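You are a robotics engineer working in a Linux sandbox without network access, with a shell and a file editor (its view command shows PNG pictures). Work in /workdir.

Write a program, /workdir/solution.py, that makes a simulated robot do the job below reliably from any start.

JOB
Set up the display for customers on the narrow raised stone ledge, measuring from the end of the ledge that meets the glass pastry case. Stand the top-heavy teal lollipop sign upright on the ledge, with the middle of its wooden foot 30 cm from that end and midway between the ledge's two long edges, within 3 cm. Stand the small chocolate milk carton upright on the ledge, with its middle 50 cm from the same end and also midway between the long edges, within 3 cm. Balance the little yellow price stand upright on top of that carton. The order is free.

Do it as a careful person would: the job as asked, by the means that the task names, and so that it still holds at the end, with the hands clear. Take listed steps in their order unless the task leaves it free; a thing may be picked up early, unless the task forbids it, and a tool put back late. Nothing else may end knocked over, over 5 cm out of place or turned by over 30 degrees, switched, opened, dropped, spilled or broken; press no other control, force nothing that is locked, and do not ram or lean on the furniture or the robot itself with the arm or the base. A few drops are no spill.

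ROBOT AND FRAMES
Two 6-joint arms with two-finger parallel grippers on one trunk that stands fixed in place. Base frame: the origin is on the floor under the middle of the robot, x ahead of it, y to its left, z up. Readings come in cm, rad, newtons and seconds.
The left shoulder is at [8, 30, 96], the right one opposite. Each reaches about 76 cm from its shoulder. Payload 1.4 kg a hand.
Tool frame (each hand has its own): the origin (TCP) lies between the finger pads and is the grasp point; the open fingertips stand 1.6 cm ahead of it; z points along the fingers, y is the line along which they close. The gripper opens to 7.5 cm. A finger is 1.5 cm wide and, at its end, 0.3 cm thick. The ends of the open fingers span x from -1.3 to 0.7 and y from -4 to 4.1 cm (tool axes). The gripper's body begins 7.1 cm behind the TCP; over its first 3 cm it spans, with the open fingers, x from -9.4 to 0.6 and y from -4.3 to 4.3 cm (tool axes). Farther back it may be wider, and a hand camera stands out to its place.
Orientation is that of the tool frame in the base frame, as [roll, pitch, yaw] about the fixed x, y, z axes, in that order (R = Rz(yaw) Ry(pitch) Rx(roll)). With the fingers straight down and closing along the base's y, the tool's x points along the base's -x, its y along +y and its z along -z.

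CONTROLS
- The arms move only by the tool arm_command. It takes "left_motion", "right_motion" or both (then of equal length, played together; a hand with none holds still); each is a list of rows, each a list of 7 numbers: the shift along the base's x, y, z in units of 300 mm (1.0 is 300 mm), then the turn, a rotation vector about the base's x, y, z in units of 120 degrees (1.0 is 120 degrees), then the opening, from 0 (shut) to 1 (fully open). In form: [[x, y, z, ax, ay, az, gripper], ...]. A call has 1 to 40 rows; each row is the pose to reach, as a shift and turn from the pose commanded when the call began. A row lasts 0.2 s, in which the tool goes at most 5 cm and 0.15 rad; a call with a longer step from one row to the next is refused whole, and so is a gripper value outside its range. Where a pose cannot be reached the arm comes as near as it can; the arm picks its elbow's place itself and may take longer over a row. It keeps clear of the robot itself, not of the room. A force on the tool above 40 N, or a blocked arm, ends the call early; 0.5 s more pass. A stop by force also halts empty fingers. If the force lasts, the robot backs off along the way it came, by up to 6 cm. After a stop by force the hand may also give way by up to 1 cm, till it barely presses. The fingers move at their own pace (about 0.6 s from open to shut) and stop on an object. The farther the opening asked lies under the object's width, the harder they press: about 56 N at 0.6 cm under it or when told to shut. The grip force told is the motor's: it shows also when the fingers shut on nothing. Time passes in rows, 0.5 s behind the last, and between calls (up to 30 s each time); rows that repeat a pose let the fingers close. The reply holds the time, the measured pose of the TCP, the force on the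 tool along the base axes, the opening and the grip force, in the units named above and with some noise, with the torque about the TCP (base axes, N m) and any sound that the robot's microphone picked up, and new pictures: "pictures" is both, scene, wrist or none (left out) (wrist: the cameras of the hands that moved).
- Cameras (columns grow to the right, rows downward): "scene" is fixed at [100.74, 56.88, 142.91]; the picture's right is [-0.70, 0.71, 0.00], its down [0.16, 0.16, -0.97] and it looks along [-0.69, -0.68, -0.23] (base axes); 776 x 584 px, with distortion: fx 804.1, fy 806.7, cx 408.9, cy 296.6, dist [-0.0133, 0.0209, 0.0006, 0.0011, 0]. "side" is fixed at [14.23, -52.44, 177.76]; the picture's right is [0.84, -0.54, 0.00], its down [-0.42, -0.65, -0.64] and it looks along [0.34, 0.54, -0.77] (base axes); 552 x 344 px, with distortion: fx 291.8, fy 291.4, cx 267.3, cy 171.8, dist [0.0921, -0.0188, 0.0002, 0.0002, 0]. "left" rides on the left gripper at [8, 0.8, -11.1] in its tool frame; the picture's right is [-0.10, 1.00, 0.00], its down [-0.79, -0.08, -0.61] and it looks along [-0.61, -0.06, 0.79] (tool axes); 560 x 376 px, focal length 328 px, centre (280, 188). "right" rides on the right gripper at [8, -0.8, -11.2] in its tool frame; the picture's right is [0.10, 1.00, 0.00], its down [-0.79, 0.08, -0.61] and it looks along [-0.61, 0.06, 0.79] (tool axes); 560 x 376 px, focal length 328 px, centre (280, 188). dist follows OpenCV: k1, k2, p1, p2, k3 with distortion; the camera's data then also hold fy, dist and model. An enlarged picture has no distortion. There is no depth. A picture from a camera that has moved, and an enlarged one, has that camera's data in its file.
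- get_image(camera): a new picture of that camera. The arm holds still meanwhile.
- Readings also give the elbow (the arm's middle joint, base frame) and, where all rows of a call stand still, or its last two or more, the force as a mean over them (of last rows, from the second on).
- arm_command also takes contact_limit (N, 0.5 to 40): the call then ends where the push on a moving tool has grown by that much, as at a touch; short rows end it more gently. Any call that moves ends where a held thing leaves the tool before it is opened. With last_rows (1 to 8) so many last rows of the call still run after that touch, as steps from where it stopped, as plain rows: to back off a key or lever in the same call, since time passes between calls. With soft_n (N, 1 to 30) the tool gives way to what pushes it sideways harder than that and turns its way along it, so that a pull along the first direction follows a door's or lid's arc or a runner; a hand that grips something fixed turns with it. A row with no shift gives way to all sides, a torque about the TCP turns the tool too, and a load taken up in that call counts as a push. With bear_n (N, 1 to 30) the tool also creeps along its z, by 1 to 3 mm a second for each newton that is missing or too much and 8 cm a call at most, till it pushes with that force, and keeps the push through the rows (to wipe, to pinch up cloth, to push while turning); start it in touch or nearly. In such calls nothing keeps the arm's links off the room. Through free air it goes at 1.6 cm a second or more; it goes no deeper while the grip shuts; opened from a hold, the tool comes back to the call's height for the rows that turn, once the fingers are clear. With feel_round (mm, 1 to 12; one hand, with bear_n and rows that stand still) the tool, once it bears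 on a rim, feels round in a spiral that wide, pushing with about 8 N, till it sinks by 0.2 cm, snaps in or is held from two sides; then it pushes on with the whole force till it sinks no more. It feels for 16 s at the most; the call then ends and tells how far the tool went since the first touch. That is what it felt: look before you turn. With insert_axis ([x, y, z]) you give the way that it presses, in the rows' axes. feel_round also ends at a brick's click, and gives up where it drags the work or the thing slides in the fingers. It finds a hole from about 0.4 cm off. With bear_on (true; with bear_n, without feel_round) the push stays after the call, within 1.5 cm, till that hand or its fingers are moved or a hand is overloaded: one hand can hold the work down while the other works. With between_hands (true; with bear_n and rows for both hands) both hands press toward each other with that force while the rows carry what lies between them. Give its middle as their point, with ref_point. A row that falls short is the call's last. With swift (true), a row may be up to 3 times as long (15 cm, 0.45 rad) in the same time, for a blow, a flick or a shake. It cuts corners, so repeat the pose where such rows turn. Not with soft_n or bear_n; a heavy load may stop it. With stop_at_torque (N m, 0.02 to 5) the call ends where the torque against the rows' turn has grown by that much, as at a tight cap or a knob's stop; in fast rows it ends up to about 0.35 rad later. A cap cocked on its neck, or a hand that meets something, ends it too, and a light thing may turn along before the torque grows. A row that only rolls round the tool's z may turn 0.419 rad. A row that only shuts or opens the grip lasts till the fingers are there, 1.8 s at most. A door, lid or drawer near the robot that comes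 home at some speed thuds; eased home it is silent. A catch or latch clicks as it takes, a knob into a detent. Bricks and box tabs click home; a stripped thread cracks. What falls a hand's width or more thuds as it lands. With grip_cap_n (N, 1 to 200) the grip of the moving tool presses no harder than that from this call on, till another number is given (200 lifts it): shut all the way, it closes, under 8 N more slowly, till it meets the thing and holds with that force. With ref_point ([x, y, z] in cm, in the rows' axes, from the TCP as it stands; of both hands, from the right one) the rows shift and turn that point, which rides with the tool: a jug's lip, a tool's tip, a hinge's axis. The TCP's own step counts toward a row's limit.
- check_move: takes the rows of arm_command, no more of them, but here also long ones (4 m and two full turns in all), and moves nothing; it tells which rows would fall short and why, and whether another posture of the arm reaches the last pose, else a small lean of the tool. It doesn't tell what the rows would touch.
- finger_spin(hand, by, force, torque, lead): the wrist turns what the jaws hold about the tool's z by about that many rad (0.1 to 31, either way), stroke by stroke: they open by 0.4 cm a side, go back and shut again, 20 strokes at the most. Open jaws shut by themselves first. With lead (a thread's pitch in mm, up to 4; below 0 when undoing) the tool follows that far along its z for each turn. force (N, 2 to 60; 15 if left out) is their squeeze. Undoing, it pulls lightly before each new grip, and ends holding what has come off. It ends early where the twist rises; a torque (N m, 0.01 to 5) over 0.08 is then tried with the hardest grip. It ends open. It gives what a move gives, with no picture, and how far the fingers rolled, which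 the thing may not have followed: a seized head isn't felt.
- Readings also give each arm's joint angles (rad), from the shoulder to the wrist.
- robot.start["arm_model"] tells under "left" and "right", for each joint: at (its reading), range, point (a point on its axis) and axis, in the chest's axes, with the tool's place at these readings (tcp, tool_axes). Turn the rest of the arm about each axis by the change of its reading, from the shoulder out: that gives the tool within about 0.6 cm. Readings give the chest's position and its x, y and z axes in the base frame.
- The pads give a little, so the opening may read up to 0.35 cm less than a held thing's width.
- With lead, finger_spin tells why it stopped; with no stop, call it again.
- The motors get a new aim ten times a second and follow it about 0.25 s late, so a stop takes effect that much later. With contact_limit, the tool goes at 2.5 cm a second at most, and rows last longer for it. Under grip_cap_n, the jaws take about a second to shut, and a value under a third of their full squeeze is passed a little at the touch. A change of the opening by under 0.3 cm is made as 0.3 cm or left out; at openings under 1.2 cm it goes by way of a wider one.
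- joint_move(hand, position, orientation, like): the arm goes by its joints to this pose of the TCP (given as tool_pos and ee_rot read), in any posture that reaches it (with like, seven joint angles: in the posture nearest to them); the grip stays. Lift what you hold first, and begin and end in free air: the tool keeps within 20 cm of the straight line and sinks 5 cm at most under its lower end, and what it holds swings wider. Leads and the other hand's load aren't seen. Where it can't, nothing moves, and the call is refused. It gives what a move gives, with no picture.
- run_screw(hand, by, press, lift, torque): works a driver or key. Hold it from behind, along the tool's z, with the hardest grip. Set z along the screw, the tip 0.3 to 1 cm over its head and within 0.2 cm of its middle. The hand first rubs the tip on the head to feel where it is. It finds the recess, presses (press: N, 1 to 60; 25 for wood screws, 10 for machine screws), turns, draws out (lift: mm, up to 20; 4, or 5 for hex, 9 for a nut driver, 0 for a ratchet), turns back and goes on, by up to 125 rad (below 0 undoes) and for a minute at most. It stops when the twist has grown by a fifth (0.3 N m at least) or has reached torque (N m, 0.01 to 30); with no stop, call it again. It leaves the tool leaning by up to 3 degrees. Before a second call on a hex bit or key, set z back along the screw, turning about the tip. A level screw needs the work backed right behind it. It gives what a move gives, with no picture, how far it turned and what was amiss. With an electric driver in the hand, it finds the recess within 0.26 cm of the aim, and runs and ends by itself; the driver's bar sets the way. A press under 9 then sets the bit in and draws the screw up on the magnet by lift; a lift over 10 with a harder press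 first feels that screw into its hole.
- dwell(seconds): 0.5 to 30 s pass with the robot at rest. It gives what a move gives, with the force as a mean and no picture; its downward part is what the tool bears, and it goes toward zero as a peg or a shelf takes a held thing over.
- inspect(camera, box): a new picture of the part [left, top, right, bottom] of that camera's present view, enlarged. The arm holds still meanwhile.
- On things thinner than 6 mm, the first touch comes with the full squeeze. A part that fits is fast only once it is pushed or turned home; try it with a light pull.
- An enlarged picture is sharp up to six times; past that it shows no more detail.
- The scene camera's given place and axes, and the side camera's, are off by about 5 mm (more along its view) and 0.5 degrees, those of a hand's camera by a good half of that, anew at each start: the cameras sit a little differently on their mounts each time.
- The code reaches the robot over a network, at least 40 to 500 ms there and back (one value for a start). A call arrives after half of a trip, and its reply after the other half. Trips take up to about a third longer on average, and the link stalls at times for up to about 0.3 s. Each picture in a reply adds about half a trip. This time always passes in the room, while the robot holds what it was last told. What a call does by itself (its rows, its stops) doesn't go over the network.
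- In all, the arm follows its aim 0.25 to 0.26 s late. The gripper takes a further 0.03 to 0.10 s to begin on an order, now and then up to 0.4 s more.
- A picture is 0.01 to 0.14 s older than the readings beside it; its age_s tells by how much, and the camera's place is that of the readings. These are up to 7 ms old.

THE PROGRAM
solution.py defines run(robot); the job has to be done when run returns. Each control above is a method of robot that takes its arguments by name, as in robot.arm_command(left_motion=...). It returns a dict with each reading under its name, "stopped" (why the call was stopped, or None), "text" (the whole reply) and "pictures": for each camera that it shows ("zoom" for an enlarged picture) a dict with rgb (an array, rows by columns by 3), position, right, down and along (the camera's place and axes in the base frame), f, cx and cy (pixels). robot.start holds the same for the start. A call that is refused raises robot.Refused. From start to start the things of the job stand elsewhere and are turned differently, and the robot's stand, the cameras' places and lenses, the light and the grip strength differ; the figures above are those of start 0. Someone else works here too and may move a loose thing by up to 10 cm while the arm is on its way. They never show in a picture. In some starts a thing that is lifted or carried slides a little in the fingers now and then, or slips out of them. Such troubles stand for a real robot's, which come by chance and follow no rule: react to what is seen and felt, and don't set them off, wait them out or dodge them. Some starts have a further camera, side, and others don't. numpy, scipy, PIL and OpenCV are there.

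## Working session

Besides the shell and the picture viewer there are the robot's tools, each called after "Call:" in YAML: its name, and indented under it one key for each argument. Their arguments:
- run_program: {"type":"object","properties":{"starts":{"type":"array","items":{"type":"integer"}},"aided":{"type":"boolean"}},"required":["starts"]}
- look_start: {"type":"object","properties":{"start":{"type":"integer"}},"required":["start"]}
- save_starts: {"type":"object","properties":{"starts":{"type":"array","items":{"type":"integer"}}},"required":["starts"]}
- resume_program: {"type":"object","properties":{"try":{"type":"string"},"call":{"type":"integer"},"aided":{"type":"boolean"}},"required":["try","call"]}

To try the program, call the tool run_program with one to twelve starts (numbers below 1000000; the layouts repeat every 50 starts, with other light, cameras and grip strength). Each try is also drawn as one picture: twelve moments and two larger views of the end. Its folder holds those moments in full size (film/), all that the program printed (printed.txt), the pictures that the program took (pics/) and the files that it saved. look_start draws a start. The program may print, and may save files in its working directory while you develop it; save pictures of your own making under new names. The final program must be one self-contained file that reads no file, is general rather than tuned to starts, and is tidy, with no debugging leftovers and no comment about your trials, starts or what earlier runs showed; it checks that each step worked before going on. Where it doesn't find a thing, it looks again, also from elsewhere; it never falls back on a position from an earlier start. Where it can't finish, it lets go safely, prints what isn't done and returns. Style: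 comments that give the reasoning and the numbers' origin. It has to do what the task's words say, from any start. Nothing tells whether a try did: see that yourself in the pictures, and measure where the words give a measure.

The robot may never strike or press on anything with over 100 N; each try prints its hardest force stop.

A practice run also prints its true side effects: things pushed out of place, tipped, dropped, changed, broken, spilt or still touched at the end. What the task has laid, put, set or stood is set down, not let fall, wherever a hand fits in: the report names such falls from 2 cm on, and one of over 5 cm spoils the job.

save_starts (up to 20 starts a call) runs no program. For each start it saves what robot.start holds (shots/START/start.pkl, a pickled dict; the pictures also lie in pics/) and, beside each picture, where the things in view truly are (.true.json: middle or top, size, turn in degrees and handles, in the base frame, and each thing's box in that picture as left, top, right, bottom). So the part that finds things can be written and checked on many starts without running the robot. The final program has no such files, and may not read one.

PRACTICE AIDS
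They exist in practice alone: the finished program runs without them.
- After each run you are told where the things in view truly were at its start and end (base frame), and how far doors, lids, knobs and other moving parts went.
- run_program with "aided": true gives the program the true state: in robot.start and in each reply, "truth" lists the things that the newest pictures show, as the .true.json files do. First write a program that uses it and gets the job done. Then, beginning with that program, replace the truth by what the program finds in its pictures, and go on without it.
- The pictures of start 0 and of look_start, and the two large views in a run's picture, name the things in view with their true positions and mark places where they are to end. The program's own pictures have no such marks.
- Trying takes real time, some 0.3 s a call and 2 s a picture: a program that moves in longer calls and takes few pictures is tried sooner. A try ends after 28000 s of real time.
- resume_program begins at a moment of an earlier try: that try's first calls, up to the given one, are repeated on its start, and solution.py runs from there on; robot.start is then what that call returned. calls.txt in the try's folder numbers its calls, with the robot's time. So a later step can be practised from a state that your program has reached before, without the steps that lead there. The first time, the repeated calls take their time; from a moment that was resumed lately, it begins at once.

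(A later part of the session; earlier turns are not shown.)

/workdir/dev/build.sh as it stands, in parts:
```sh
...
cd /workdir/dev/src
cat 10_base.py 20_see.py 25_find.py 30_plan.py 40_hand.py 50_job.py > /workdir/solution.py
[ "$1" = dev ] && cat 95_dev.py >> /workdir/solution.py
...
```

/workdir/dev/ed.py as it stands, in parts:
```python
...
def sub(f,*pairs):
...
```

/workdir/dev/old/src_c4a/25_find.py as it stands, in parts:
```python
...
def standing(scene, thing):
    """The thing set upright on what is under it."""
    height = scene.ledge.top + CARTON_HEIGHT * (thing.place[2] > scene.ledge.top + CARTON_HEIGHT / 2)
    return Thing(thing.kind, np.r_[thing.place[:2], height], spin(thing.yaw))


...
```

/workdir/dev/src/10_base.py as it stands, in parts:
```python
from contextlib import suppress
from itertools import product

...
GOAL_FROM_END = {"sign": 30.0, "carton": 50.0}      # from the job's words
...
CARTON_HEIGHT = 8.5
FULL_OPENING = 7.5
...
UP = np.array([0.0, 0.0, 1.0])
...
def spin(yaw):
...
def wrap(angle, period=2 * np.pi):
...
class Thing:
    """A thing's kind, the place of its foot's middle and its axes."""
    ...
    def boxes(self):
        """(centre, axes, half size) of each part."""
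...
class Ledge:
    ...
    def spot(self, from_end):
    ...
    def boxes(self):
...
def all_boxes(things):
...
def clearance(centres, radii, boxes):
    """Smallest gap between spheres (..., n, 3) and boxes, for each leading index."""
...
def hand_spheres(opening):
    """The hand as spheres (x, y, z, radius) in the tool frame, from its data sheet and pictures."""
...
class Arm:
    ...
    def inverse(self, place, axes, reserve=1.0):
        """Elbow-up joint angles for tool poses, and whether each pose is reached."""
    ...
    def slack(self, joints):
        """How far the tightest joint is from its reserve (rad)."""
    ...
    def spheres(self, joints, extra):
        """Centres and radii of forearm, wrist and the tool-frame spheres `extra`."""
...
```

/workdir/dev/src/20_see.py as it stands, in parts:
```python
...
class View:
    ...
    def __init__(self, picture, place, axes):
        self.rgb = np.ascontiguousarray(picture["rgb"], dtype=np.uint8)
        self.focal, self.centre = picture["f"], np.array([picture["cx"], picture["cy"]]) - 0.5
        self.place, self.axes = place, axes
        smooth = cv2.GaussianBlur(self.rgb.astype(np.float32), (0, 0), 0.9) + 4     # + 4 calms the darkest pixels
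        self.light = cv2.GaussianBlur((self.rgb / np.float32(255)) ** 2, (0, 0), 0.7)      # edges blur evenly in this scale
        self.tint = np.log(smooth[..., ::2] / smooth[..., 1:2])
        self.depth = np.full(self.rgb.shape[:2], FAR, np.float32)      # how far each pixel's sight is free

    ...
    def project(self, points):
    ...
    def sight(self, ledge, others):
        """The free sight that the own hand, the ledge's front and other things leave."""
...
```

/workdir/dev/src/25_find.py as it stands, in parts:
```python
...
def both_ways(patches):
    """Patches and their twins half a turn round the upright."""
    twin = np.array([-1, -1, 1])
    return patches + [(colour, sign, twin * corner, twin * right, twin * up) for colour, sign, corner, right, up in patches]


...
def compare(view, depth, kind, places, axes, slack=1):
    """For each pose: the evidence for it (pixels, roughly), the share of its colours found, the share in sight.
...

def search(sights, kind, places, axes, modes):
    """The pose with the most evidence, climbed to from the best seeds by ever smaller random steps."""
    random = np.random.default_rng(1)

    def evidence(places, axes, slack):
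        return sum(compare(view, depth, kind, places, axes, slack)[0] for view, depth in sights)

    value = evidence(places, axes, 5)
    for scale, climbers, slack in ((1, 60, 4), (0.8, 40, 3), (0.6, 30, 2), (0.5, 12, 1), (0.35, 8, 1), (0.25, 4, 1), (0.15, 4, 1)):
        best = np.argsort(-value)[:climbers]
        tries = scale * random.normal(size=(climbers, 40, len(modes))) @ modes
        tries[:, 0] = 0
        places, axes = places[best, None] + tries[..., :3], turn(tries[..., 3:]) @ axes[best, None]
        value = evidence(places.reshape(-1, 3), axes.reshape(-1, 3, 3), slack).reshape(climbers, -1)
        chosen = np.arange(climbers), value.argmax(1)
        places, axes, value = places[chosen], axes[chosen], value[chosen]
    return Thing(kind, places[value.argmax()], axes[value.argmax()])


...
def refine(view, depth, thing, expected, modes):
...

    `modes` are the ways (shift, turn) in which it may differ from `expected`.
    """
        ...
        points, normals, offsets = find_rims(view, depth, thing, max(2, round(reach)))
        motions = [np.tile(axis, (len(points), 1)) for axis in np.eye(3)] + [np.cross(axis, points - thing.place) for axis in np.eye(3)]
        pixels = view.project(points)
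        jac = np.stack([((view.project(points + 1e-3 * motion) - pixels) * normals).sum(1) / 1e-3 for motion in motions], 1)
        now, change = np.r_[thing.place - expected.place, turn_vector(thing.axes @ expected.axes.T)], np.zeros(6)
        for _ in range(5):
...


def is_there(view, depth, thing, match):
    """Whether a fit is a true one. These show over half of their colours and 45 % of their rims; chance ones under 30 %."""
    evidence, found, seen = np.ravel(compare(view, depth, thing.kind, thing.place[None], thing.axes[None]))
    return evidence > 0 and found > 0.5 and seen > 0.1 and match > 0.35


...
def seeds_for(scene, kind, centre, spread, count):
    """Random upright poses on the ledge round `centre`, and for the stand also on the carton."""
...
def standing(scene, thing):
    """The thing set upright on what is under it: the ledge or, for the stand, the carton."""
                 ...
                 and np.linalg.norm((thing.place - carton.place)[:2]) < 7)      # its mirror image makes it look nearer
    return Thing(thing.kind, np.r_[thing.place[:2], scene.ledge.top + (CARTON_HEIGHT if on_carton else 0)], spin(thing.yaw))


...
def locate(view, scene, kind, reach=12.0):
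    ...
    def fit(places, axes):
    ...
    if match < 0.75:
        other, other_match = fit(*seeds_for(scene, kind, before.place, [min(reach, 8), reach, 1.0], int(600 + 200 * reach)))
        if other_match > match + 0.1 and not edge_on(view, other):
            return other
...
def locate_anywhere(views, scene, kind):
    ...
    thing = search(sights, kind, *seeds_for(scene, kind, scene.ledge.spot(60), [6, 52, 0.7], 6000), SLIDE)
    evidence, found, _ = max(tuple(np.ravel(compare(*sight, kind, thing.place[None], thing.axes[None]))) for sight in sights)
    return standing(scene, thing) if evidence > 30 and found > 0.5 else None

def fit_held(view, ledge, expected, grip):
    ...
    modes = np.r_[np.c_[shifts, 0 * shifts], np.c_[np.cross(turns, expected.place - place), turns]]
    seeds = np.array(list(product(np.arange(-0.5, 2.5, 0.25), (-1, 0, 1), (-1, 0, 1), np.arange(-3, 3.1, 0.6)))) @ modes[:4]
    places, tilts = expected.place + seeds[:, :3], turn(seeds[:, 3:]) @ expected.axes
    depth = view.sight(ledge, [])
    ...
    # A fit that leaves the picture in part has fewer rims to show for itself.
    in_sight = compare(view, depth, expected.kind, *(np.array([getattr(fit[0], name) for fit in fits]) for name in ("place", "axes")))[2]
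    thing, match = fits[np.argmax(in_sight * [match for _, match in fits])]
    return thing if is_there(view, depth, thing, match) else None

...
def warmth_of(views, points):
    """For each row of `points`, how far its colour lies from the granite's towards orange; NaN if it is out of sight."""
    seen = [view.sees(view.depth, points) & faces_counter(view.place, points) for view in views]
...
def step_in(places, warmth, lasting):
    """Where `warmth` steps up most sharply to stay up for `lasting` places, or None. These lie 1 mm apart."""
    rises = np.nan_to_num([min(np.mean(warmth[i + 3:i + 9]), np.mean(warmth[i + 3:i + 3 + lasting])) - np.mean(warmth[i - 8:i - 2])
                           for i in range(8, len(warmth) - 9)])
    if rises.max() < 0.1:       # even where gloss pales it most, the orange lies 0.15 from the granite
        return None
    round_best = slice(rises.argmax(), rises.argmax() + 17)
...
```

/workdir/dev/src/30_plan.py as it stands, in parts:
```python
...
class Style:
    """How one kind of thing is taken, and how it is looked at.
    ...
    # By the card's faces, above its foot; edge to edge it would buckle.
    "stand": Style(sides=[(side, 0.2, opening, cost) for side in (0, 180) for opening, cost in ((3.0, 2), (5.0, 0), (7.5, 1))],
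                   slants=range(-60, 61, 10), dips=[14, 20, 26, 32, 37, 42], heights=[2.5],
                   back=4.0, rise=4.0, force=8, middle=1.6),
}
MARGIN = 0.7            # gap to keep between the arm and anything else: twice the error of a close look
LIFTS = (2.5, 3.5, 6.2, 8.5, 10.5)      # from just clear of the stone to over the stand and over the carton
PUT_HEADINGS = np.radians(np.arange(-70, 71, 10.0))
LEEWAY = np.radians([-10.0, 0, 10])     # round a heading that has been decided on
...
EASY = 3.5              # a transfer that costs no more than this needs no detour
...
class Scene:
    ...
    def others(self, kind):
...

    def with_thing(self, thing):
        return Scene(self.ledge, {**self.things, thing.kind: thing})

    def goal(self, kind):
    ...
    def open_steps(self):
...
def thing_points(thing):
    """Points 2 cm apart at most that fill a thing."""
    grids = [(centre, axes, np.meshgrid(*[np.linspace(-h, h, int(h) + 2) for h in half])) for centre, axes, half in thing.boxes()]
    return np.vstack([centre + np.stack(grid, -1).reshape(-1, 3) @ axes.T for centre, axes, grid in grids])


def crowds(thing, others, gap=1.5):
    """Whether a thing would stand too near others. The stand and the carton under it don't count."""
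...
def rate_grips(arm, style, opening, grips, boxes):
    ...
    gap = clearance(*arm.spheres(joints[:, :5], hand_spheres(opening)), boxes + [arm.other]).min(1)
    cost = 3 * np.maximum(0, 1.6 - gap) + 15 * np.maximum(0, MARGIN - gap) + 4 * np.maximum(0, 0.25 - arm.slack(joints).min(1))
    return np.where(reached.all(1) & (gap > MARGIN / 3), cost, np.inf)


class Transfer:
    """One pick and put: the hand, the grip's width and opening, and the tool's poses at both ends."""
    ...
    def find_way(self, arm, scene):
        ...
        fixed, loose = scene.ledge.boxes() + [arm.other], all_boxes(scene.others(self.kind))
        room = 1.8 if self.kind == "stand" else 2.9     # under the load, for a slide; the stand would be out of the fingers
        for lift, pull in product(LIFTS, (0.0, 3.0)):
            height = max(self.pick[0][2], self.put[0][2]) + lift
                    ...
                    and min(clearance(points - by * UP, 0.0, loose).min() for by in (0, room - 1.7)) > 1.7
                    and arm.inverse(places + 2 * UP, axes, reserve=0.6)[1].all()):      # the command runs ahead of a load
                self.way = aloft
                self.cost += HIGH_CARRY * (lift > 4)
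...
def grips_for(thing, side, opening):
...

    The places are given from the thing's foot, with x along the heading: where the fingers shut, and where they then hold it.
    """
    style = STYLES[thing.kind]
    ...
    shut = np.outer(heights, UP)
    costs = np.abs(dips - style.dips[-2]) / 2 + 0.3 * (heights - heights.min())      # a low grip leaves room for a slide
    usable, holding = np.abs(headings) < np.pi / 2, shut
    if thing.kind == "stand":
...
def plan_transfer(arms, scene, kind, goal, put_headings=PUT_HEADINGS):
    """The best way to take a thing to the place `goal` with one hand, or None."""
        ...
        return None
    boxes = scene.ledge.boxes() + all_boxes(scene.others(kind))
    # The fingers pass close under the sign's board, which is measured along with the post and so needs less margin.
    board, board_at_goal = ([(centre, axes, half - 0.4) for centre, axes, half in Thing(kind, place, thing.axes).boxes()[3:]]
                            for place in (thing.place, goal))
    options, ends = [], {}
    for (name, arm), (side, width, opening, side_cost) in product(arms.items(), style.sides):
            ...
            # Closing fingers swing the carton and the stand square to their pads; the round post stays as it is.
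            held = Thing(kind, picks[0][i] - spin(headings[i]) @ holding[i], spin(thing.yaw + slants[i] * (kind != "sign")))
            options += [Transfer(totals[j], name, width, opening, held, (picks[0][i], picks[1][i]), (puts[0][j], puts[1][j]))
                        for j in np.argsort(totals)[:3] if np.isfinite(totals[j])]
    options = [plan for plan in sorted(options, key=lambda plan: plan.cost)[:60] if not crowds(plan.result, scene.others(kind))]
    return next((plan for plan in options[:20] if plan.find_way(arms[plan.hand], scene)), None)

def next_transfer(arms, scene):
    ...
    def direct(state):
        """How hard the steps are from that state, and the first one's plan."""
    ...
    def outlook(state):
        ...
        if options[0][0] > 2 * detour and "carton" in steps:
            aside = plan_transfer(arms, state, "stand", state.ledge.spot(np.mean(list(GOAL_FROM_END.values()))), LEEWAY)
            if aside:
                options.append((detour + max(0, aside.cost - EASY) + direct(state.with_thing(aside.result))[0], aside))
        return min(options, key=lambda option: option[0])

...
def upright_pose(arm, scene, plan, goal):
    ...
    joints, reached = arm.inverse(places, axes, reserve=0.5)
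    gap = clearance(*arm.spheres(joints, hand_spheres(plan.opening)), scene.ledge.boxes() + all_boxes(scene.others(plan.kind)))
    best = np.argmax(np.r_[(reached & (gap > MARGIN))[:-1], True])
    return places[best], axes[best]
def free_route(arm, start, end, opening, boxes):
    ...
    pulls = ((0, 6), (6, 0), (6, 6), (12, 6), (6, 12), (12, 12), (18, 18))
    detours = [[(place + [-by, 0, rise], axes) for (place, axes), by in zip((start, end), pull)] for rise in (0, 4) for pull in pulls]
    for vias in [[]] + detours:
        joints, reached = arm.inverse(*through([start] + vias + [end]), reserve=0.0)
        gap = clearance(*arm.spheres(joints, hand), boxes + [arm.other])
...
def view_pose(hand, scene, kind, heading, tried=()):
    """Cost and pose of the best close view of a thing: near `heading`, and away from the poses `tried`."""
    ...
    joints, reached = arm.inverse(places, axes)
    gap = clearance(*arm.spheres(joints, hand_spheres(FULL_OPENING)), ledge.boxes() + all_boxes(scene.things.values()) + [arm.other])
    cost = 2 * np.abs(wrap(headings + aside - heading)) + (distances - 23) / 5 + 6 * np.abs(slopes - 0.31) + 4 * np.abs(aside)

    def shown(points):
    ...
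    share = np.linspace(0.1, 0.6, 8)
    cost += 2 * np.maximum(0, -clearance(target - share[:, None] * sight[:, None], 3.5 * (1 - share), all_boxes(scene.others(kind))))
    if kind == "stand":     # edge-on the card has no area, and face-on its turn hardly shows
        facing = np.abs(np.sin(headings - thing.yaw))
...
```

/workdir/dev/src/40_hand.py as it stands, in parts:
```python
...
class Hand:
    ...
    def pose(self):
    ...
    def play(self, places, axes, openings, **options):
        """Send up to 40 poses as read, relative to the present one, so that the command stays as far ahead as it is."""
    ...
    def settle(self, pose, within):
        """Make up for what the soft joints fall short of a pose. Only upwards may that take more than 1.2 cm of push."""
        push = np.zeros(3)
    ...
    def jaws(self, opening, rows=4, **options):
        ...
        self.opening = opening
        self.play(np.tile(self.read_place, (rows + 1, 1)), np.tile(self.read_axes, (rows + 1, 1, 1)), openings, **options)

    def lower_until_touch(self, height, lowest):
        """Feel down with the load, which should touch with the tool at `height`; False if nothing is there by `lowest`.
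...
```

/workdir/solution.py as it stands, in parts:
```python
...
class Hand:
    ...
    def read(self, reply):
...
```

```bash
cd /workdir/dev; cat -n src/50_job.py
```

```text
     1	
     2	
     3	# ----------------------------------------------------------------------------
     4	# The job
     5	# ----------------------------------------------------------------------------
     6	class Job:
     7	    # Where along y each hand looks at the ledge from, and with which heading (degrees). A view takes in
     8	    # about 55 cm of it. If something is not found, the next round looks from elsewhere.
     9	    SURVEYS = [{"right": [(-48, 0), (-18, 0)], "left": [(11, 0), (36, 0)]},
    10	               {"right": [(-40, -15), (-26, 20), (-4, 25)], "left": [(4, -25), (24, -20), (46, 10)]},
    11	               {"right": [(-54, -10), (-34, 0), (-22, -15)], "left": [(22, 15), (32, 25), (38, -12)]}]
    12	
    13	    def __init__(self, robot):
    14	        self.robot = robot
    15	        self.hands = {name: Hand(robot, name) for name in ("right", "left")}
    16	        self.arms = {name: hand.arm for name, hand in self.hands.items()}
    17	        self.scene = None
    18	        self.lost = True        # whether the scene has to be surveyed
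    19	        self.seen_by = {}       # the hand that last measured each thing from close by
    20	
    21	    def obstacles(self):
    22	        return self.scene.ledge.boxes() + all_boxes(self.scene.things.values()) if self.scene else []
    23	
    24	    def look(self, hand):
    25	        return hand.look(self.scene.things.values() if self.scene else ())
    26	
    27	    def park(self, hand):
    28	        if np.linalg.norm(hand.place - hand.arm.park[0]) > 3:
    29	            hand.go(free_route(hand.arm, hand.pose, hand.arm.park, hand.opening, self.obstacles()))
    30	
    31	    def travel(self, hand, pose):
    32	        for other in self.hands.values():
    33	            if other is not hand:
    34	                self.park(other)
    35	        hand.go(free_route(hand.arm, hand.pose, pose, hand.opening, self.obstacles()))
    36	
    37	    def raise_hands(self):
    38	        """The hands start below the ledge: draw them back from its overhang, then go up."""
    39	        for hand in self.hands.values():
    40	            x, y, z = hand.place
    41	            hand.go([(np.array([min(x, 26), y, z]), hand.axes),
    42	                     (np.array([min(x, 26), y, max(z, 100)]), tool_axes(0, np.radians(80))), hand.arm.park])
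    43	
    44	    # ---- Looking ----
    45	
    46	    def survey(self):
    47	        """Find the ledge and the three things, with the fingers shut so that they hide less."""
    48	        views = []
    49	        for stations in self.SURVEYS:
    50	            for name, hand in self.hands.items():
    51	                self.park(hand)
    52	                hand.opening = 0.0
    53	                for y, heading in stations[name]:
    54	                    self.travel(hand, (np.array([29.0, y, 114.0]), tool_axes(np.radians(heading), np.radians(50))))
    55	                    views.append(self.look(hand))
    56	            ledge = self.scene.ledge if self.scene else find_ledge(views)
    57	            if ledge:
    58	                scene = Scene(ledge, {})
    59	                for kind in STYLES:     # the largest first, as they may hide the smaller
    60	                    thing = locate_anywhere(views, scene, kind)
    61	                    scene = scene.with_thing(thing) if thing else scene
    62	                if len(scene.things) == len(STYLES):
    63	                    self.scene, self.lost, self.seen_by = scene, False, {}
    64	                    return
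    65	        raise Stuck("not found standing on the ledge: " + ", ".join(kind for kind in STYLES if kind not in scene.things)
    66	                    if ledge else "the ledge was not found")
    67	
    68	    def examine(self, hand, kind, heading):
    69	        """Measure a thing from close by, from another side if need be."""
    70	        tried = []
    71	        while len(tried) < 4:
    72	            cost, pose = view_pose(hand, self.scene, kind, heading, tried)
    73	            if np.isinf(cost):
    74	                break
    75	            hand.opening = FULL_OPENING
    76	            self.travel(hand, pose)
    77	            view, before = self.look(hand), self.scene.things[kind]
    78	            thing = locate(view, self.scene, kind)
    79	            if kind == "stand":         # its card is too small for the plain picture
    80	                sharp = hand.enlarge(view, (thing or before).place + STYLES[kind].middle * UP, 7.0)
    81	                thing = locate(sharp, self.scene.with_thing(thing or before), kind, reach=2.0)
    82	            tried.append(pose)
    83	            if thing and abs(standing(self.scene, thing).place[2] - thing.place[2]) < 2.5:     # else it stands on nothing
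    84	                # A thing seen far aside, or a card seen nearly edge-on, only tells where to look next.
    85	                self.scene.things[kind] = standing(self.scene, thing)
    86	                if not edge_on(view, thing) and np.linalg.norm(thing.place - before.place) < 4:
    87	                    return self.anchor(hand, view, thing, before)
    88	                self.seen_by.pop(kind, None)
    89	        raise Upset(f"the {kind} is not where it was")
    90	
    91	    def anchor(self, hand, view, thing, before):
    92	        """Each arm's readings are off in their own way, so both go by the ledge's top and its near edge.
    93	
    94	        Along the ledge the left hand goes by the right one, which has seen its end.
    95	        """
    96	        ledge = self.scene.ledge
    97	        shift = standing(self.scene, thing).place - thing.place
    98	        near = find_near_edge(view, ledge.top - shift[2], ledge.near - 5, ledge.near + 5)
    99	        if near:        # once the hand has agreed with the ledge, a large difference has to show twice
   100	            agrees = abs(ledge.near - near) < 1.5
   101	            shift[0] = (ledge.near - near) * (agrees or not hand.anchored)
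   102	            hand.anchored = agrees
   103	        apart = before.place[1] - thing.place[1]
   104	        if hand.name == "left" and self.seen_by.get(thing.kind) == "right" and abs(apart) < 2.5:    # else it was moved
   105	            shift[1] = apart
   106	        self.seen_by[thing.kind] = hand.name
   107	        self.scene.things[thing.kind] = Thing(thing.kind, thing.place + shift, thing.axes)
   108	        hand.correct(shift)
   109	
   110	    def check(self, kind):
   111	        """Examine a thing with the hand that gets the better view of it."""
   112	        def cost(hand):
   113	            return view_pose(hand, self.scene, kind, 0.0)[0] + np.linalg.norm(hand.place - self.scene.things[kind].place) / 20
   114	        self.examine(min(self.hands.values(), key=cost), kind, 0.0)
   115	
   116	    # ---- Moving a thing ----
   117	
   118	    def review(self, plan):
   119	        """The plan made anew from the working hand's own looks; None if it no longer serves."""
   120	        hand, kind = self.hands[plan.hand], plan.kind
   121	        final = np.allclose(plan.result.place, self.scene.goal(kind))
   122	        for other in self.scene.others(kind):
   123	            near = min(np.linalg.norm((other.place - place)[:2]) for place, _ in (plan.pick, plan.put)) < 12
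   124	            if near and view_pose(hand, self.scene, other.kind, 0.0)[0] < 15:       # dearer views show too little
   125	                self.examine(hand, other.kind, 0.0)
   126	        self.examine(hand, kind, heading_of(plan.pick))
   127	        goal = self.scene.goal(kind) if final else plan.result.place
   128	        new = plan_transfer({hand.name: hand.arm}, self.scene, kind, goal, heading_of(plan.put) + LEEWAY)
   129	        if new and new.cost < plan.cost + EASY and not (final and kind in self.scene.with_thing(new.result).open_steps()):
   130	            return new
   131	        return None
   132	
   133	    def approach(self, hand, plan):
   134	        """Bring the open fingers round the thing; False if a last look shows that it has been moved."""
   135	        style, thing = STYLES[plan.kind], self.scene.things[plan.kind]
   136	        start = backed_off(plan.pick, style.back, style.rise)
   137	        hand.opening = plan.opening
   138	        self.travel(hand, start)
   139	        hand.settle(start, 0.25)
   140	        view = self.look(hand)
   141	        seen = locate(view, self.scene, plan.kind)
   142	        if seen:
   143	            axes = spin(heading_of(plan.pick))
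   144	            along, across, up = (seen.place - thing.place) @ axes
   145	            if np.hypot(across, 0.0 if edge_on(view, seen) else along) > 1.8:
   146	                self.scene.things[plan.kind] = standing(self.scene, seen)
   147	                return False
   148	            # From here the stand's card hardly shows its distance, but across it is as exact as the others.
   149	            shift = axes @ [along * (plan.kind != "stand"), across, 0]
   150	            plan.shift_pick(shift)
   151	            if plan.kind != "stand":        # a height that is off by more than the look's own error is the hand's
   152	                hand.correct((np.clip(up, -0.4, 0.4) - np.clip(up, -1.5, 1.5)) * UP)
   153	            self.scene.things[plan.kind] = Thing(plan.kind, thing.place + shift, thing.axes)
   154	            hand.settle(backed_off(plan.pick, style.back, style.rise), 0.4)
   155	        elif not edge_on(view, thing):      # edge-on, the stand's card need not show at all
   156	            return False
   157	        hand.go([plan.pick], 1.0)
   158	        hand.settle(plan.pick, 0.12)
   159	        return True
   160	
   161	    def grip(self, hand, plan):
   162	        """Close on the thing, slowly over the last centimetre; False if the width is not the thing's."""
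   163	        hand.jaws(min(plan.width + 1.2, plan.opening), grip_cap_n=STYLES[plan.kind].force)
   164	        hand.jaws(0.0, rows=6)
   165	        return holds(hand, plan)
   166	
   167	    def load_slid(self, hand, plan):
   168	        """Look how the load sits in the fingers, and tell whether that has changed."""
   169	        expected = plan.held.carried(plan.pick, hand.pose)
   170	        view = hand.look(self.scene.others(plan.kind) + [expected])
   171	        if plan.kind == "stand":        # it is edge-on to the camera, and rights itself on being set down
   172	            return False
   173	        grip = hand.place, hand.seen_axes
   174	        expected = plan.held.carried(plan.pick, grip)
   175	        seen = fit_held(view, self.scene.ledge, expected, grip)
   176	        if seen is None:
   177	            return False
   178	        # The fit errs by up to 1 cm and 7 degrees, so less than that is not taken for a slide or a swing.
   179	        swung = seen.axes[:, 2] @ expected.axes[:, 2] < np.cos(np.radians(10))
   180	        slid = swung or expected.place[2] - seen.place[2] > 1.2 or np.linalg.norm(expected.place - seen.place) > 2.0
   181	        if slid:
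   182	            plan.held = Thing(plan.kind, seen.place, seen.axes if swung else expected.axes).carried(grip, plan.pick)
   183	        return slid
   184	
   185	    def set_down(self, hand, plan, goal):
   186	        """Lower the load on to `goal`, the thing as it is to stand with its tool pose; False if it finds no support."""
   187	        put = upright_pose(hand.arm, self.scene, plan, goal)
   188	        hover = put[0] + 1.8 * UP, put[1]
   189	        hand.go([hover], 0.6)
   190	        hand.settle(hover, 0.2)
   191	        if not holds(hand, plan):
   192	            raise Upset("it left the fingers")
   193	        return hand.lower_until_touch(put[0][2], min(put[0][2], goal[1][0][2]) - 1.3)      # in case the slide was misjudged
   194	
   195	    def carry(self, hand, plan):
   196	        """Lift the gripped thing and stand it on its goal, or else where it was."""
   197	        source = self.scene.things[plan.kind], plan.pick
   198	        hand.go([plan.way[0]], 0.8)
   199	        hand.settle(plan.way[0], 0.4)
   200	        if self.load_slid(hand, plan):
   201	            print(f"The {plan.kind} has slid in the fingers; setting it down to take it afresh.")
   202	        else:
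   203	            hand.go([plan.way[1]], 1.5)
   204	            self.load_slid(hand, plan)
   205	            if self.set_down(hand, plan, (plan.result, plan.put)):
   206	                return
   207	            print(f"Nothing is under the {plan.kind}; taking it back.")
   208	            hand.go(plan.way[::-1], 1.5)
   209	        self.set_down(hand, plan, source)
   210	
   211	    def let_go(self, hand, plan):
   212	        """Open and back straight out, also if a stop cuts that short once."""
   213	        style = STYLES[plan.kind]
   214	        clear = backed_off(hand.pose, style.back, style.rise)
   215	        for _ in range(2):
   216	            with suppress(Upset):
   217	                hand.release(plan.opening)
   218	                return hand.go([clear], 1.0)
   219	        raise Stuck(f"the {hand.name} hand does not come free")
   220	
   221	    def transfer(self, plan):
   222	        hand, kind = self.hands[plan.hand], plan.kind
   223	        self.seen_by.pop(kind, None)
   224	        if not self.approach(hand, plan):
   225	            return
   226	        unloaded = hand.arm.bias, hand.doubt
   227	        try:
   228	            if self.grip(hand, plan):
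   229	                hand.doubt = hand.doubt + Hand.SAG * (kind != "stand")
   230	                self.carry(hand, plan)
   231	                self.scene.things[kind] = standing(self.scene, plan.held.carried(plan.pick, hand.pose))
   232	        except Upset as upset:
   233	            print(f"While moving the {kind}: {upset}.")
   234	            self.scene.things[kind] = standing(self.scene, plan.held.carried(plan.pick, hand.pose))
   235	            if holds(hand, plan):
   236	                height = self.scene.ledge.top + plan.pick[0][2] - plan.held.place[2]
   237	                hand.lower_until_touch(height, height - 1.3)
   238	        finally:
   239	            self.let_go(hand, plan)
   240	            hand.arm.bias, hand.doubt = unloaded
   241	            hand.read(hand.reply)
   242	        self.check(kind)
   243	
   244	    # ---- The whole ----
   245	
   246	    def step(self):
   247	        """Do the next move; True once fresh looks have shown everything in its place."""
   248	        if self.lost:
   249	            self.survey()
   250	            for kind in ("carton", "stand", "sign"):
   251	                self.check(kind)
   252	        if not self.scene.open_steps():
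   253	            for kind in reversed(STYLES):
   254	                self.check(kind)
   255	            return not self.scene.open_steps()
   256	        plan = next_transfer(self.arms, self.scene)
   257	        if plan is None:
   258	            raise Upset("there is no safe grip for the next step")
   259	        plan = self.review(plan)
   260	        if plan:
   261	            self.transfer(plan)
   262	        return False
   263	
   264	    def work(self):
   265	        self.raise_hands()
   266	        upsets = 0
   267	        for _ in range(20):     # an undisturbed job takes five
   268	            try:
   269	                if self.step():
   270	                    return
   271	            except (Upset, self.robot.Refused) as upset:
   272	                self.lost, upsets = True, upsets + 1
   273	                if upsets > 4:
   274	                    raise
   275	                print(f"Looking again: {upset}.")
   276	        raise Stuck("too many attempts failed")
   277	
   278	
   279	def holds(hand, plan):
   280	    """Whether the fingers stand as far apart as the thing is wide. The stand may be held by its foot, too."""
   281	    return 0.03 < hand.width < 1.5 if plan.kind == "stand" else abs(hand.width - plan.width) < 0.5
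   282	
   283	
   284	def run(robot):
   285	    job = Job(robot)
   286	    try:
   287	        job.work()
   288	        print("The sign, the carton and the price stand are in place.")
   289	    except (Stuck, Upset, robot.Refused) as trouble:
   290	        steps = job.scene.open_steps() if job.scene else list(STYLES)
   291	        print(f"Stopped, since {trouble}. Not done: {', '.join(steps) or 'the last check'}.")
   292	    for hand in job.hands.values():
   293	        try:
   294	            job.park(hand)
   295	        except (Upset, robot.Refused) as trouble:
   296	            print(f"Not parked: {trouble}.")
```

```bash
cd /workdir/dev; mkdir -p old/c6a && cp src/*.py old/c6a/; cat ed.py; cat src/95_dev.py; awk 'length>120 {print FILENAME": "FNR": "length}' src/[1-5]*.py | wc -l
```

```text
import os; os.chdir('/workdir/dev/src')
def sub(f,*pairs):
    s=open(f).read()
    for a,b in pairs:
        assert a in s,(f,a); s=s.replace(a,b)
    open(f,'w').write(s)
def cut(f,a,b,new):
    s=open(f).read(); i=s.index(a); j=s.index(b,i) if b else len(s); open(f,'w').write(s[:i]+new+s[j:])


# ======== development diagnostics (not part of the final program) ========
import pickle, time, traceback
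LOG, TR = [], {}
NAMES = {'sign': 'lollipop sign', 'carton': 'chocolate milk carton', 'stand': 'price stand'}
TAG = ['']
def _t(k):
    t = TR.get(NAMES[k])
    return t and Thing(k, t['centre'][:2] + [t['centre'][2] - {'sign': 12.45, 'carton': 4.25, 'stand': 1.6}[k]], spin(np.radians(t['yaw'])))
def _s(k):
    t = TR.get(NAMES[k]); return f"{t['centre']} y{t['yaw']:.0f} t{t['tilt']}".replace(', ', ',') if t else ''
def _f(v): return '(' + ','.join(f'{x:.1f}' for x in v) + ')'
def _e(th):
    t = _t(th.kind); return f"{_f(th.place - t.place)}{np.degrees(wrap(th.yaw - t.yaw, np.pi)):.0f}" if t else _f(th.place)
def P(*a): print(*a, file=OUT, flush=True)
OUT = open('dev.txt', 'w')
def _note(r):
    for t in r.get('truth', []): TR[t['name']] = t
def wrapm(cls, name):
    def deco(f):
        old = getattr(cls, name); setattr(cls, name, lambda *a, **k: f(old, *a, **k)); return f
    return deco
@wrapm(Hand, 'view_of')
def _(old, h, pic, axes):
    v = old(h, pic, axes)
    if axes is getattr(h, 'seen_axes', None):
        LOG.append(dict(tag=TAG[0] + ' zoom' * (pic['f'] > 340), hand=h.name, pic=pic, place=h.place, axes=axes, read_place=h.read_place, read_axes=h.read_axes, joints=h.joints, width=h.width,
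                        truth=dict(TR), clock=h.reply['clock'], vplace=v.place, vaxes=v.axes, white=np.mean(h.whites, 0) if h.whites else None, scene=pickle.loads(pickle.dumps(
                            JOB[0].scene and (vars(JOB[0].scene.ledge), {k: (t.place, t.axes) for k, t in JOB[0].scene.things.items()})))))
    return v
JOB = []; EDGE = [None]; _edge = find_near_edge
def find_near_edge(*a): EDGE[0] = _edge(*a); return EDGE[0]
@wrapm(Job, 'work')
def _(old, j): JOB.append(j); _note(j.robot.start); return old(j)
@wrapm(Job, 'survey')
def _(old, j):
    TAG[0] = 'survey'; n = len(LOG); old(j); l = TR.get("customers' ledge"); L = j.scene.ledge
    P('survey', len(LOG) - n, _f([L.near - l['top'][0] + 7, L.end - l['top'][1] + 95]) if l else vars(L), *[_e(t) for t in j.scene.things.values()])
@wrapm(Job, 'examine')
def _(old, j, h, k, hd):
    TAG[0] = k + ' look'; n = len(LOG); old(j, h, k, hd); l = TR.get("customers' ledge")
    P(f'  look#{n}-{len(LOG)-1} {k[:2]} {h.name[0]}', _e(j.scene.things[k]), 'off', _f(h.offset), 'noedge' * (EDGE[0] is None), _s(k))
@wrapm(Job, 'review')
def _(old, j, p):
    r = old(j, p)
    if r is None: P(f'  !!REVIEW None {p.kind} {p.hand[0]} c{p.cost:.1f}')
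    return r
@wrapm(Job, 'transfer')
def _(old, j, p):
    aside = np.linalg.norm(p.result.place - j.scene.goal(p.kind)) > .5
    P(f"{p.kind}{'*' * int(aside)} {p.hand[0]} c{p.cost:.1f} w{p.width} op{p.opening} az{np.degrees(heading_of(p.pick)):.0f}>{np.degrees(heading_of(p.put)):.0f} dip{np.degrees(-np.arcsin(p.pick[1][2, 2])):.0f} up{p.way[0][0][2] - p.pick[0][2]:.1f} t{j.hands[p.hand].reply['clock']:.0f}")
    old(j, p)
FIT = [None]; _fit = fit_held
def fit_held(*a): FIT[0] = _fit(*a); return FIT[0]
_locate = locate
def locate(view, scene, kind, reach=12.0):
    r = _locate(view, scene, kind, reach)
    if TAG[0] == kind + ' pre':
        P(f'  pre#{len(LOG)-1}', r and _f(spin(-heading_of((0, LOG[-1]['axes']))) @ (r.place - scene.things[kind].place)), _s(kind))
    elif r is None or np.linalg.norm(r.place - scene.things[kind].place) > 2.5: P(f'    #{len(LOG)-1} {TAG[0]}: {kind}', r and _f(r.place - scene.things[kind].place), r and _e(r))
    return r
@wrapm(Job, 'approach')
def _(old, j, h, p):
    TAG[0] = p.kind + ' pre'; r = old(j, h, p)
    if not r: P('  APPROACH ABANDONED')
    return r
@wrapm(Job, 'grip')
def _(old, j, h, p):
    r = old(j, h, p); P('  grip', h.width, h.reply[h.name + '_grip_force'], r); return r
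@wrapm(Job, 'load_slid')
def _(old, j, h, p):
    TAG[0] = p.kind + ' held'; b = p.held; r = old(j, h, p); t = p.held.carried(p.pick, h.pose)
    P(f'  held#{len(LOG)-1} w{h.width}', _s(p.kind), _e(t), '' if b is p.held else f"SLID {_f(p.held.place - b.place)} tilt {np.degrees(np.arccos(t.axes[2, 2])):.0f}", FIT[0] and p.kind != 'stand' and f'fit {_e(FIT[0])} t{np.degrees(np.arccos(FIT[0].axes[2, 2])):.0f}' or '', 'NOFIT' * (p.kind != 'stand' and FIT[0] is None)); return r
@wrapm(Hand, 'lower_until_touch')
def _(old, h, z, low):
    zs = []; sh = h.shift
    def shift(v, s): sh(v, s); zs.append(round(float(h.place[2] - z), 2))
    h.shift = shift
    try: r = old(h, z, low)
    finally: del h.shift
    P('  down', *zs, r, h.width); return r
_run = run
class Spy:
    def __init__(s, r): s.r, s.start, s.Refused = r, r.start, r.Refused
    def __getattr__(s, n):
        def call(**k):
            r = getattr(s.r, n)(**k); _note(r)
            for l in r.get('text', '').split('\n'):
                if n == 'arm_command' and not l.startswith(('left_', 'right_', 'chest', 'clock', 'truth')) and 'joints allow' not in l: P('    !!', TAG[0], l[:150])
            return r
        return call
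def run(robot):
    robot = Spy(robot)
    t0 = time.process_time()
    try: _run(robot)
    except Exception: print(traceback.format_exc()[-600:])
    finally:
        P('clock', max(h.reply['clock'] for h in JOB[0].hands.values()), 'cpu', round(time.process_time() - t0)); pickle.dump(LOG, open('log.pkl', 'wb'))
35
```

```bash
cd /workdir/dev; cat > /tmp/e1.py <<'EOF'
import sys; sys.path.insert(0,'/workdir/dev')
from ed import *
sub('10_base.py',
('from contextlib import suppress\n', '''"""Set up the display on the stone ledge: the lollipop sign, the milk carton, and the price stand on the carton.

The hands' cameras find the ledge and the things, since the fixed ones see them too small or not at all. The
readings of a hand's turn are off by degrees, so every picture is first levelled by the room's straight edges.
The job then goes round one loop: plan the next pick and put, look closely, grip, check the hold, carry low,
feel the thing down, let go and look where it stands. A thing that has moved or slipped just gives another round.
"""
from contextlib import suppress
'''),
)
sub('20_see.py',
("        self.light = cv2.GaussianBlur((self.rgb / np.float32(255)) ** 2, (0, 0), 0.7)      # edges blur evenly in this scale\n",
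 "        self.light = cv2.GaussianBlur((self.rgb / np.float32(255)) ** 2, (0, 0), 0.7)   # here edges blur evenly\n"),
)
sub('25_find.py',
("    return patches + [(colour, sign, twin * corner, twin * right, twin * up) for colour, sign, corner, right, up in patches]\n",
 "    return patches + [(colour, sign, *(twin * vector for vector in vectors)) for colour, sign, *vectors in patches]\n"),
("    for scale, climbers, slack in ((1, 60, 4), (0.8, 40, 3), (0.6, 30, 2), (0.5, 12, 1), (0.35, 8, 1), (0.25, 4, 1), (0.15, 4, 1)):\n",
 "    for scale, climbers, slack in ((1, 60, 4), (0.8, 40, 3), (0.6, 30, 2), (0.5, 12, 1),\n"
 "                                   (0.35, 8, 1), (0.25, 4, 1), (0.15, 4, 1)):\n"),
("        motions = [np.tile(axis, (len(points), 1)) for axis in np.eye(3)] + [np.cross(axis, points - thing.place) for axis in np.eye(3)]\n",
 "        motions = [*np.eye(3), *(np.cross(axis, points - thing.place) for axis in np.eye(3))]\n"),
("        jac = np.stack([((view.project(points + 1e-3 * motion) - pixels) * normals).sum(1) / 1e-3 for motion in motions], 1)\n",
 "        jac = np.stack([((view.project(points + 1e-3 * motion) - pixels) * normals).sum(1) / 1e-3\n"
 "                        for motion in motions], 1)\n"),
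('''    """Whether a fit is a true one. These show over half of their colours and 45 % of their rims; chance ones under 30 %."""
    evidence, found, seen = np.ravel(compare(view, depth, thing.kind, thing.place[None], thing.axes[None]))
''','''    """Whether a fit is a true one. Clutter of the right colour may fill the model, but not also follow its rims."""
    evidence, found, seen = rate(view, depth, thing)
'''),
('''def search(sights''','''def rate(view, depth, thing):
    """What `compare` tells of one pose."""
    return tuple(np.ravel(compare(view, depth, thing.kind, thing.place[None], thing.axes[None])))


def search(sights'''),
("    return Thing(thing.kind, np.r_[thing.place[:2], scene.ledge.top + (CARTON_HEIGHT if on_carton else 0)], spin(thing.yaw))\n",
 "    height = scene.ledge.top + (CARTON_HEIGHT if on_carton else 0)\n"
 "    return Thing(thing.kind, np.r_[thing.place[:2], height], spin(thing.yaw))\n"),
("        other, other_match = fit(*seeds_for(scene, kind, before.place, [min(reach, 8), reach, 1.0], int(600 + 200 * reach)))\n",
 "        spread = [min(reach, 8), reach, 1.0]\n"
 "        other, other_match = fit(*seeds_for(scene, kind, before.place, spread, int(600 + 200 * reach)))\n"),
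("    evidence, found, _ = max(tuple(np.ravel(compare(*sight, kind, thing.place[None], thing.axes[None]))) for sight in sights)\n",
 "    evidence, found, _ = max(rate(view, depth, thing) for view, depth in sights)\n"),
("    seeds = np.array(list(product(np.arange(-0.5, 2.5, 0.25), (-1, 0, 1), (-1, 0, 1), np.arange(-3, 3.1, 0.6)))) @ modes[:4]\n",
 "    amounts = product(np.arange(-0.5, 2.5, 0.25), (-1, 0, 1), (-1, 0, 1), np.arange(-3, 3.1, 0.6))\n"
 "    seeds = np.array(list(amounts)) @ modes[:4]\n"),
('''    in_sight = compare(view, depth, expected.kind, *(np.array([getattr(fit[0], name) for fit in fits]) for name in ("place", "axes")))[2]
    thing, match = fits[np.argmax(in_sight * [match for _, match in fits])]
''','''    thing, match = max(fits, key=lambda fit: rate(view, depth, fit[0])[2] * fit[1])
'''),
('"""For each row of `points`, how far its colour lies from the granite\'s towards orange; NaN if it is out of sight."""',
 '"""For each row of `points`, how far its colour lies from the granite\'s towards orange; NaN if out of sight."""'),
('''    rises = np.nan_to_num([min(np.mean(warmth[i + 3:i + 9]), np.mean(warmth[i + 3:i + 3 + lasting])) - np.mean(warmth[i - 8:i - 2])
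                           for i in range(8, len(warmth) - 9)])
    if rises.max() < 0.1:       # even where gloss pales it most, the orange lies 0.15 from the granite
''','''    rises = np.nan_to_num([min(np.mean(warmth[i + 3:i + 9]), np.mean(warmth[i + 3:i + 3 + lasting]))
                           - np.mean(warmth[i - 8:i - 2]) for i in range(8, len(warmth) - 9)])
    if rises.max() < 0.1:       # a tenth of the plain orange's strength, as gloss can pale it
'''),
)
sub('30_plan.py',
('''    "stand": Style(sides=[(side, 0.2, opening, cost) for side in (0, 180) for opening, cost in ((3.0, 2), (5.0, 0), (7.5, 1))],
''','''    "stand": Style(sides=[(side, 0.2, opening, cost)
                          for side in (0, 180) for opening, cost in ((3.0, 2), (5.0, 0), (7.5, 1))],
'''),
("MARGIN = 0.7            # gap to keep between the arm and anything else: twice the error of a close look\n",
 "MARGIN = 0.7            # gap to keep round the arm: 1.5 degrees of error at the 25 cm of a close look\n"),
('''    grids = [(centre, axes, np.meshgrid(*[np.linspace(-h, h, int(h) + 2) for h in half])) for centre, axes, half in thing.boxes()]
    return np.vstack([centre + np.stack(grid, -1).reshape(-1, 3) @ axes.T for centre, axes, grid in grids])
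''','''    return np.vstack([centre + np.array(list(product(*(np.linspace(-h, h, int(h) + 2) for h in half)))) @ axes.T
                      for centre, axes, half in thing.boxes()])
'''),
('''    cost = 3 * np.maximum(0, 1.6 - gap) + 15 * np.maximum(0, MARGIN - gap) + 4 * np.maximum(0, 0.25 - arm.slack(joints).min(1))
''','''    cost = 3 * np.maximum(0, 1.6 - gap) + 15 * np.maximum(0, MARGIN - gap)
    cost += 4 * np.maximum(0, 0.25 - arm.slack(joints).min(1))
'''),
('''        room = 1.8 if self.kind == "stand" else 2.9     # under the load, for a slide; the stand would be out of the fingers
''','''        room = 1.8 if self.kind == "stand" else 2.9     # under the load, for a slide; the stand has less to slide by
'''),
("                    and arm.inverse(places + 2 * UP, axes, reserve=0.6)[1].all()):      # the command runs ahead of a load\n",
 "                    and arm.inverse(places + 2 * UP, axes, reserve=0.6)[1].all()):      # a load sags under the command\n"),
("    The places are given from the thing's foot, with x along the heading: where the fingers shut, and where they then hold it.\n",
 "    The places, where the fingers shut and where they then hold it, count from the thing's foot, x along the heading.\n"),
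("    costs = np.abs(dips - style.dips[-2]) / 2 + 0.3 * (heights - heights.min())      # a low grip leaves room for a slide\n",
 "    costs = np.abs(dips - style.dips[-2]) / 2 + 0.3 * (heights - heights.min())     # a low grip allows for a slide\n"),
('''    board, board_at_goal = ([(centre, axes, half - 0.4) for centre, axes, half in Thing(kind, place, thing.axes).boxes()[3:]]
                            for place in (thing.place, goal))
''','''    board = [(centre, axes, half - 0.4) for centre, axes, half in thing.boxes()[3:]]
    board_at_goal = [(centre + goal - thing.place, axes, half) for centre, axes, half in board]
'''),
('''            held = Thing(kind, picks[0][i] - spin(headings[i]) @ holding[i], spin(thing.yaw + slants[i] * (kind != "sign")))
            options += [Transfer(totals[j], name, width, opening, held, (picks[0][i], picks[1][i]), (puts[0][j], puts[1][j]))
                        for j in np.argsort(totals)[:3] if np.isfinite(totals[j])]
    options = [plan for plan in sorted(options, key=lambda plan: plan.cost)[:60] if not crowds(plan.result, scene.others(kind))]
''','''            pick, yaw = (picks[0][i], picks[1][i]), thing.yaw + slants[i] * (kind != "sign")
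            held = Thing(kind, pick[0] - spin(headings[i]) @ holding[i], spin(yaw))
            options += [Transfer(totals[j], name, width, opening, held, pick, (puts[0][j], puts[1][j]))
                        for j in np.argsort(totals)[:3] if np.isfinite(totals[j])]
    options.sort(key=lambda plan: plan.cost)
    options = [plan for plan in options[:60] if not crowds(plan.result, scene.others(kind))]
'''),
('''            aside = plan_transfer(arms, state, "stand", state.ledge.spot(np.mean(list(GOAL_FROM_END.values()))), LEEWAY)
            if aside:
                options.append((detour + max(0, aside.cost - EASY) + direct(state.with_thing(aside.result))[0], aside))
''','''            spot = state.ledge.spot(np.mean(list(GOAL_FROM_END.values())))
            aside = plan_transfer(arms, state, "stand", spot, LEEWAY)
            if aside:
                options.append((detour + max(0, aside.cost - EASY) + direct(state.with_thing(aside.result))[0], aside))
'''),
('''    gap = clearance(*arm.spheres(joints, hand_spheres(plan.opening)), scene.ledge.boxes() + all_boxes(scene.others(plan.kind)))
''','''    boxes = scene.ledge.boxes() + all_boxes(scene.others(plan.kind))
    gap = clearance(*arm.spheres(joints, hand_spheres(plan.opening)), boxes)
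'''),
('''    detours = [[(place + [-by, 0, rise], axes) for (place, axes), by in zip((start, end), pull)] for rise in (0, 4) for pull in pulls]
''','''    detours = [[(place + [-by, 0, rise], axes) for (place, axes), by in zip((start, end), pull)]
               for rise in (0, 4) for pull in pulls]
'''),
('''    gap = clearance(*arm.spheres(joints, hand_spheres(FULL_OPENING)), ledge.boxes() + all_boxes(scene.things.values()) + [arm.other])
    cost = 2 * np.abs(wrap(headings + aside - heading)) + (distances - 23) / 5 + 6 * np.abs(slopes - 0.31) + 4 * np.abs(aside)
''','''    gap = clearance(*arm.spheres(joints, hand_spheres(FULL_OPENING)), scene.boxes() + [arm.other])
    cost = 2 * np.abs(wrap(headings + aside - heading)) + 4 * np.abs(aside)
    cost += (distances - 23) / 5 + 6 * np.abs(slopes - np.radians(18))
'''),
('''    cost += 2 * np.maximum(0, -clearance(target - share[:, None] * sight[:, None], 3.5 * (1 - share), all_boxes(scene.others(kind))))
''','''    cone = target - share[:, None] * sight[:, None], 3.5 * (1 - share)
    cost += 2 * np.maximum(0, -clearance(*cone, all_boxes(scene.others(kind))))
'''),
('''    def with_thing(self, thing):
''','''    def boxes(self, without=None):
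        return self.ledge.boxes() + all_boxes(self.others(without))

    def with_thing(self, thing):
'''),
('''    boxes = scene.ledge.boxes() + all_boxes(scene.others(kind))
''','''    boxes = scene.boxes(without=kind)
'''),
('''    boxes = scene.ledge.boxes() + all_boxes(scene.others(plan.kind))
    gap = clearance(*arm.spheres(joints, hand_spheres(plan.opening)), boxes)
''','''    gap = clearance(*arm.spheres(joints, hand_spheres(plan.opening)), scene.boxes(without=plan.kind))
'''),
)
sub('40_hand.py',
('"""Make up for what the soft joints fall short of a pose. Only upwards may that take more than 1.2 cm of push."""',
 '"""Make up for what the soft joints fall short of a pose. Only upwards may that take over 1.2 cm of push."""'),
('''        self.play(np.tile(self.read_place, (rows + 1, 1)), np.tile(self.read_axes, (rows + 1, 1, 1)), openings, **options)
''','''        places, axes = np.tile(self.read_place, (rows + 1, 1)), np.tile(self.read_axes, (rows + 1, 1, 1))
        self.play(places, axes, openings, **options)
'''),
)
sub('50_job.py',
("        return self.scene.ledge.boxes() + all_boxes(self.scene.things.values()) if self.scene else []\n",
 "        return self.scene.boxes() if self.scene else []\n"),
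('''            if thing and abs(standing(self.scene, thing).place[2] - thing.place[2]) < 2.5:     # else it stands on nothing
''','''            if thing and abs(standing(self.scene, thing).place[2] - thing.place[2]) < 2.5:     # else it would float
'''),
('''            return view_pose(hand, self.scene, kind, 0.0)[0] + np.linalg.norm(hand.place - self.scene.things[kind].place) / 20
''','''            distance = np.linalg.norm(hand.place - self.scene.things[kind].place)
            return view_pose(hand, self.scene, kind, 0.0)[0] + distance / 20
'''),
('''        if new and new.cost < plan.cost + EASY and not (final and kind in self.scene.with_thing(new.result).open_steps()):
            return new
        return None
''','''        if new is None or new.cost >= plan.cost + EASY:
            return None
        return None if final and kind in self.scene.with_thing(new.result).open_steps() else new
'''),
('''        # The fit errs by up to 1 cm and 7 degrees, so less than that is not taken for a slide or a swing.
''','''        # So near the lens only part of the thing shows, so under 1.2 cm and 10 degrees is left to the feel for touch.
'''),
('''        return hand.lower_until_touch(put[0][2], min(put[0][2], goal[1][0][2]) - 1.3)      # in case the slide was misjudged
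''','''        lowest = min(put[0][2], goal[1][0][2]) - 1.3        # also as first planned, in case a slide was misjudged
        return hand.lower_until_touch(put[0][2], lowest)
'''),
("        for _ in range(20):     # an undisturbed job takes five\n",
 "        for _ in range(20):     # three things, a move aside and the last check make five; the rest is for mishaps\n"),
)
EOF
python3 /tmp/e1.py && ./build.sh && awk 'length>120 {print FNR": "length": "$0}' /workdir/solution.py
```

```text
1465 /workdir/solution.py
```

```bash
cd /workdir; python3 - <<'EOF'
import ast,re,collections
s=open('solution.py').read(); t=ast.parse(s)
names=collections.Counter(re.findall(r'[A-Za-z_]\w*', re.sub(r'#.*','',s)))
for n in ast.walk(t):
    if isinstance(n,(ast.FunctionDef,ast.ClassDef)) and names[n.name]<2: print('unused def',n.name)
    if isinstance(n,ast.Assign):
        for x in ast.walk(n):
            if isinstance(x,ast.Name) and isinstance(x.ctx,ast.Store) and names[x.id]<2: print('unused var',x.id)
            if isinstance(x,ast.Attribute) and isinstance(x.ctx,ast.Store) and names[x.attr]<2: print('unused attr',x.attr)
for f in ast.walk(t):
    if isinstance(f,ast.FunctionDef):
        st={x.id for x in ast.walk(f) if isinstance(x,ast.Name) and isinstance(x.ctx,ast.Store)}|{a.arg for a in f.args.args}
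        ld={x.id for x in ast.walk(f) if isinstance(x,ast.Name) and isinstance(x.ctx,ast.Load)}
        u=st-ld-{'_','self'}
        if u: print(f.name,'unused locals',u)
EOF
grep -n -i -E "start|trial|run[s ]|earlier|debug|truth" solution.py | head -40
```

```text
unused def run
100:    """The ledge runs along y: x of its near edge, y of its end, z of its top."""
131:def chain(start, end, count):
132:    return np.linspace(np.array(start, float), np.array(end, float), count)
494:            for start, side, inward in zip(ring, np.roll(ring, -1, 0) - ring, np.roll(ring, 1, 0) - ring):
496:                points = start + np.outer((np.arange(count) + 0.5) / count, side)
676:    start = step_in(along, warmth_of(views, points), 80)       # pastries are orange too, but not for 8 cm on end
677:    return None if start is None else start - END_OVERHANG
794:    (places, axes), start = grips, backed_off(grips, style.back, style.rise)[0]
795:    way = np.stack([places + share * (start - places) for share in np.linspace(0, 1, 5)] + [places + LIFTS[0] * UP], 1)
960:def free_route(arm, start, end, opening, boxes):
964:    detours = [[(place + [-by, 0, rise], axes) for (place, axes), by in zip((start, end), pull)]
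967:        joints, reached = arm.inverse(*through([start] + vias + [end]), reserve=0.0)
1036:        self.robot, self.name, start = robot, name, robot.start
1037:        self.arm = Arm(start["arm_model"][name], np.array(start["chest position"]))
1040:        self.read(start)
1041:        picture = start["pictures"][name]
1205:        """The hands start below the ledge: draw them back from its overhang, then go up."""
1304:        start = backed_off(plan.pick, style.back, style.rise)
1306:        self.travel(hand, start)
1307:        hand.settle(start, 0.25)
```

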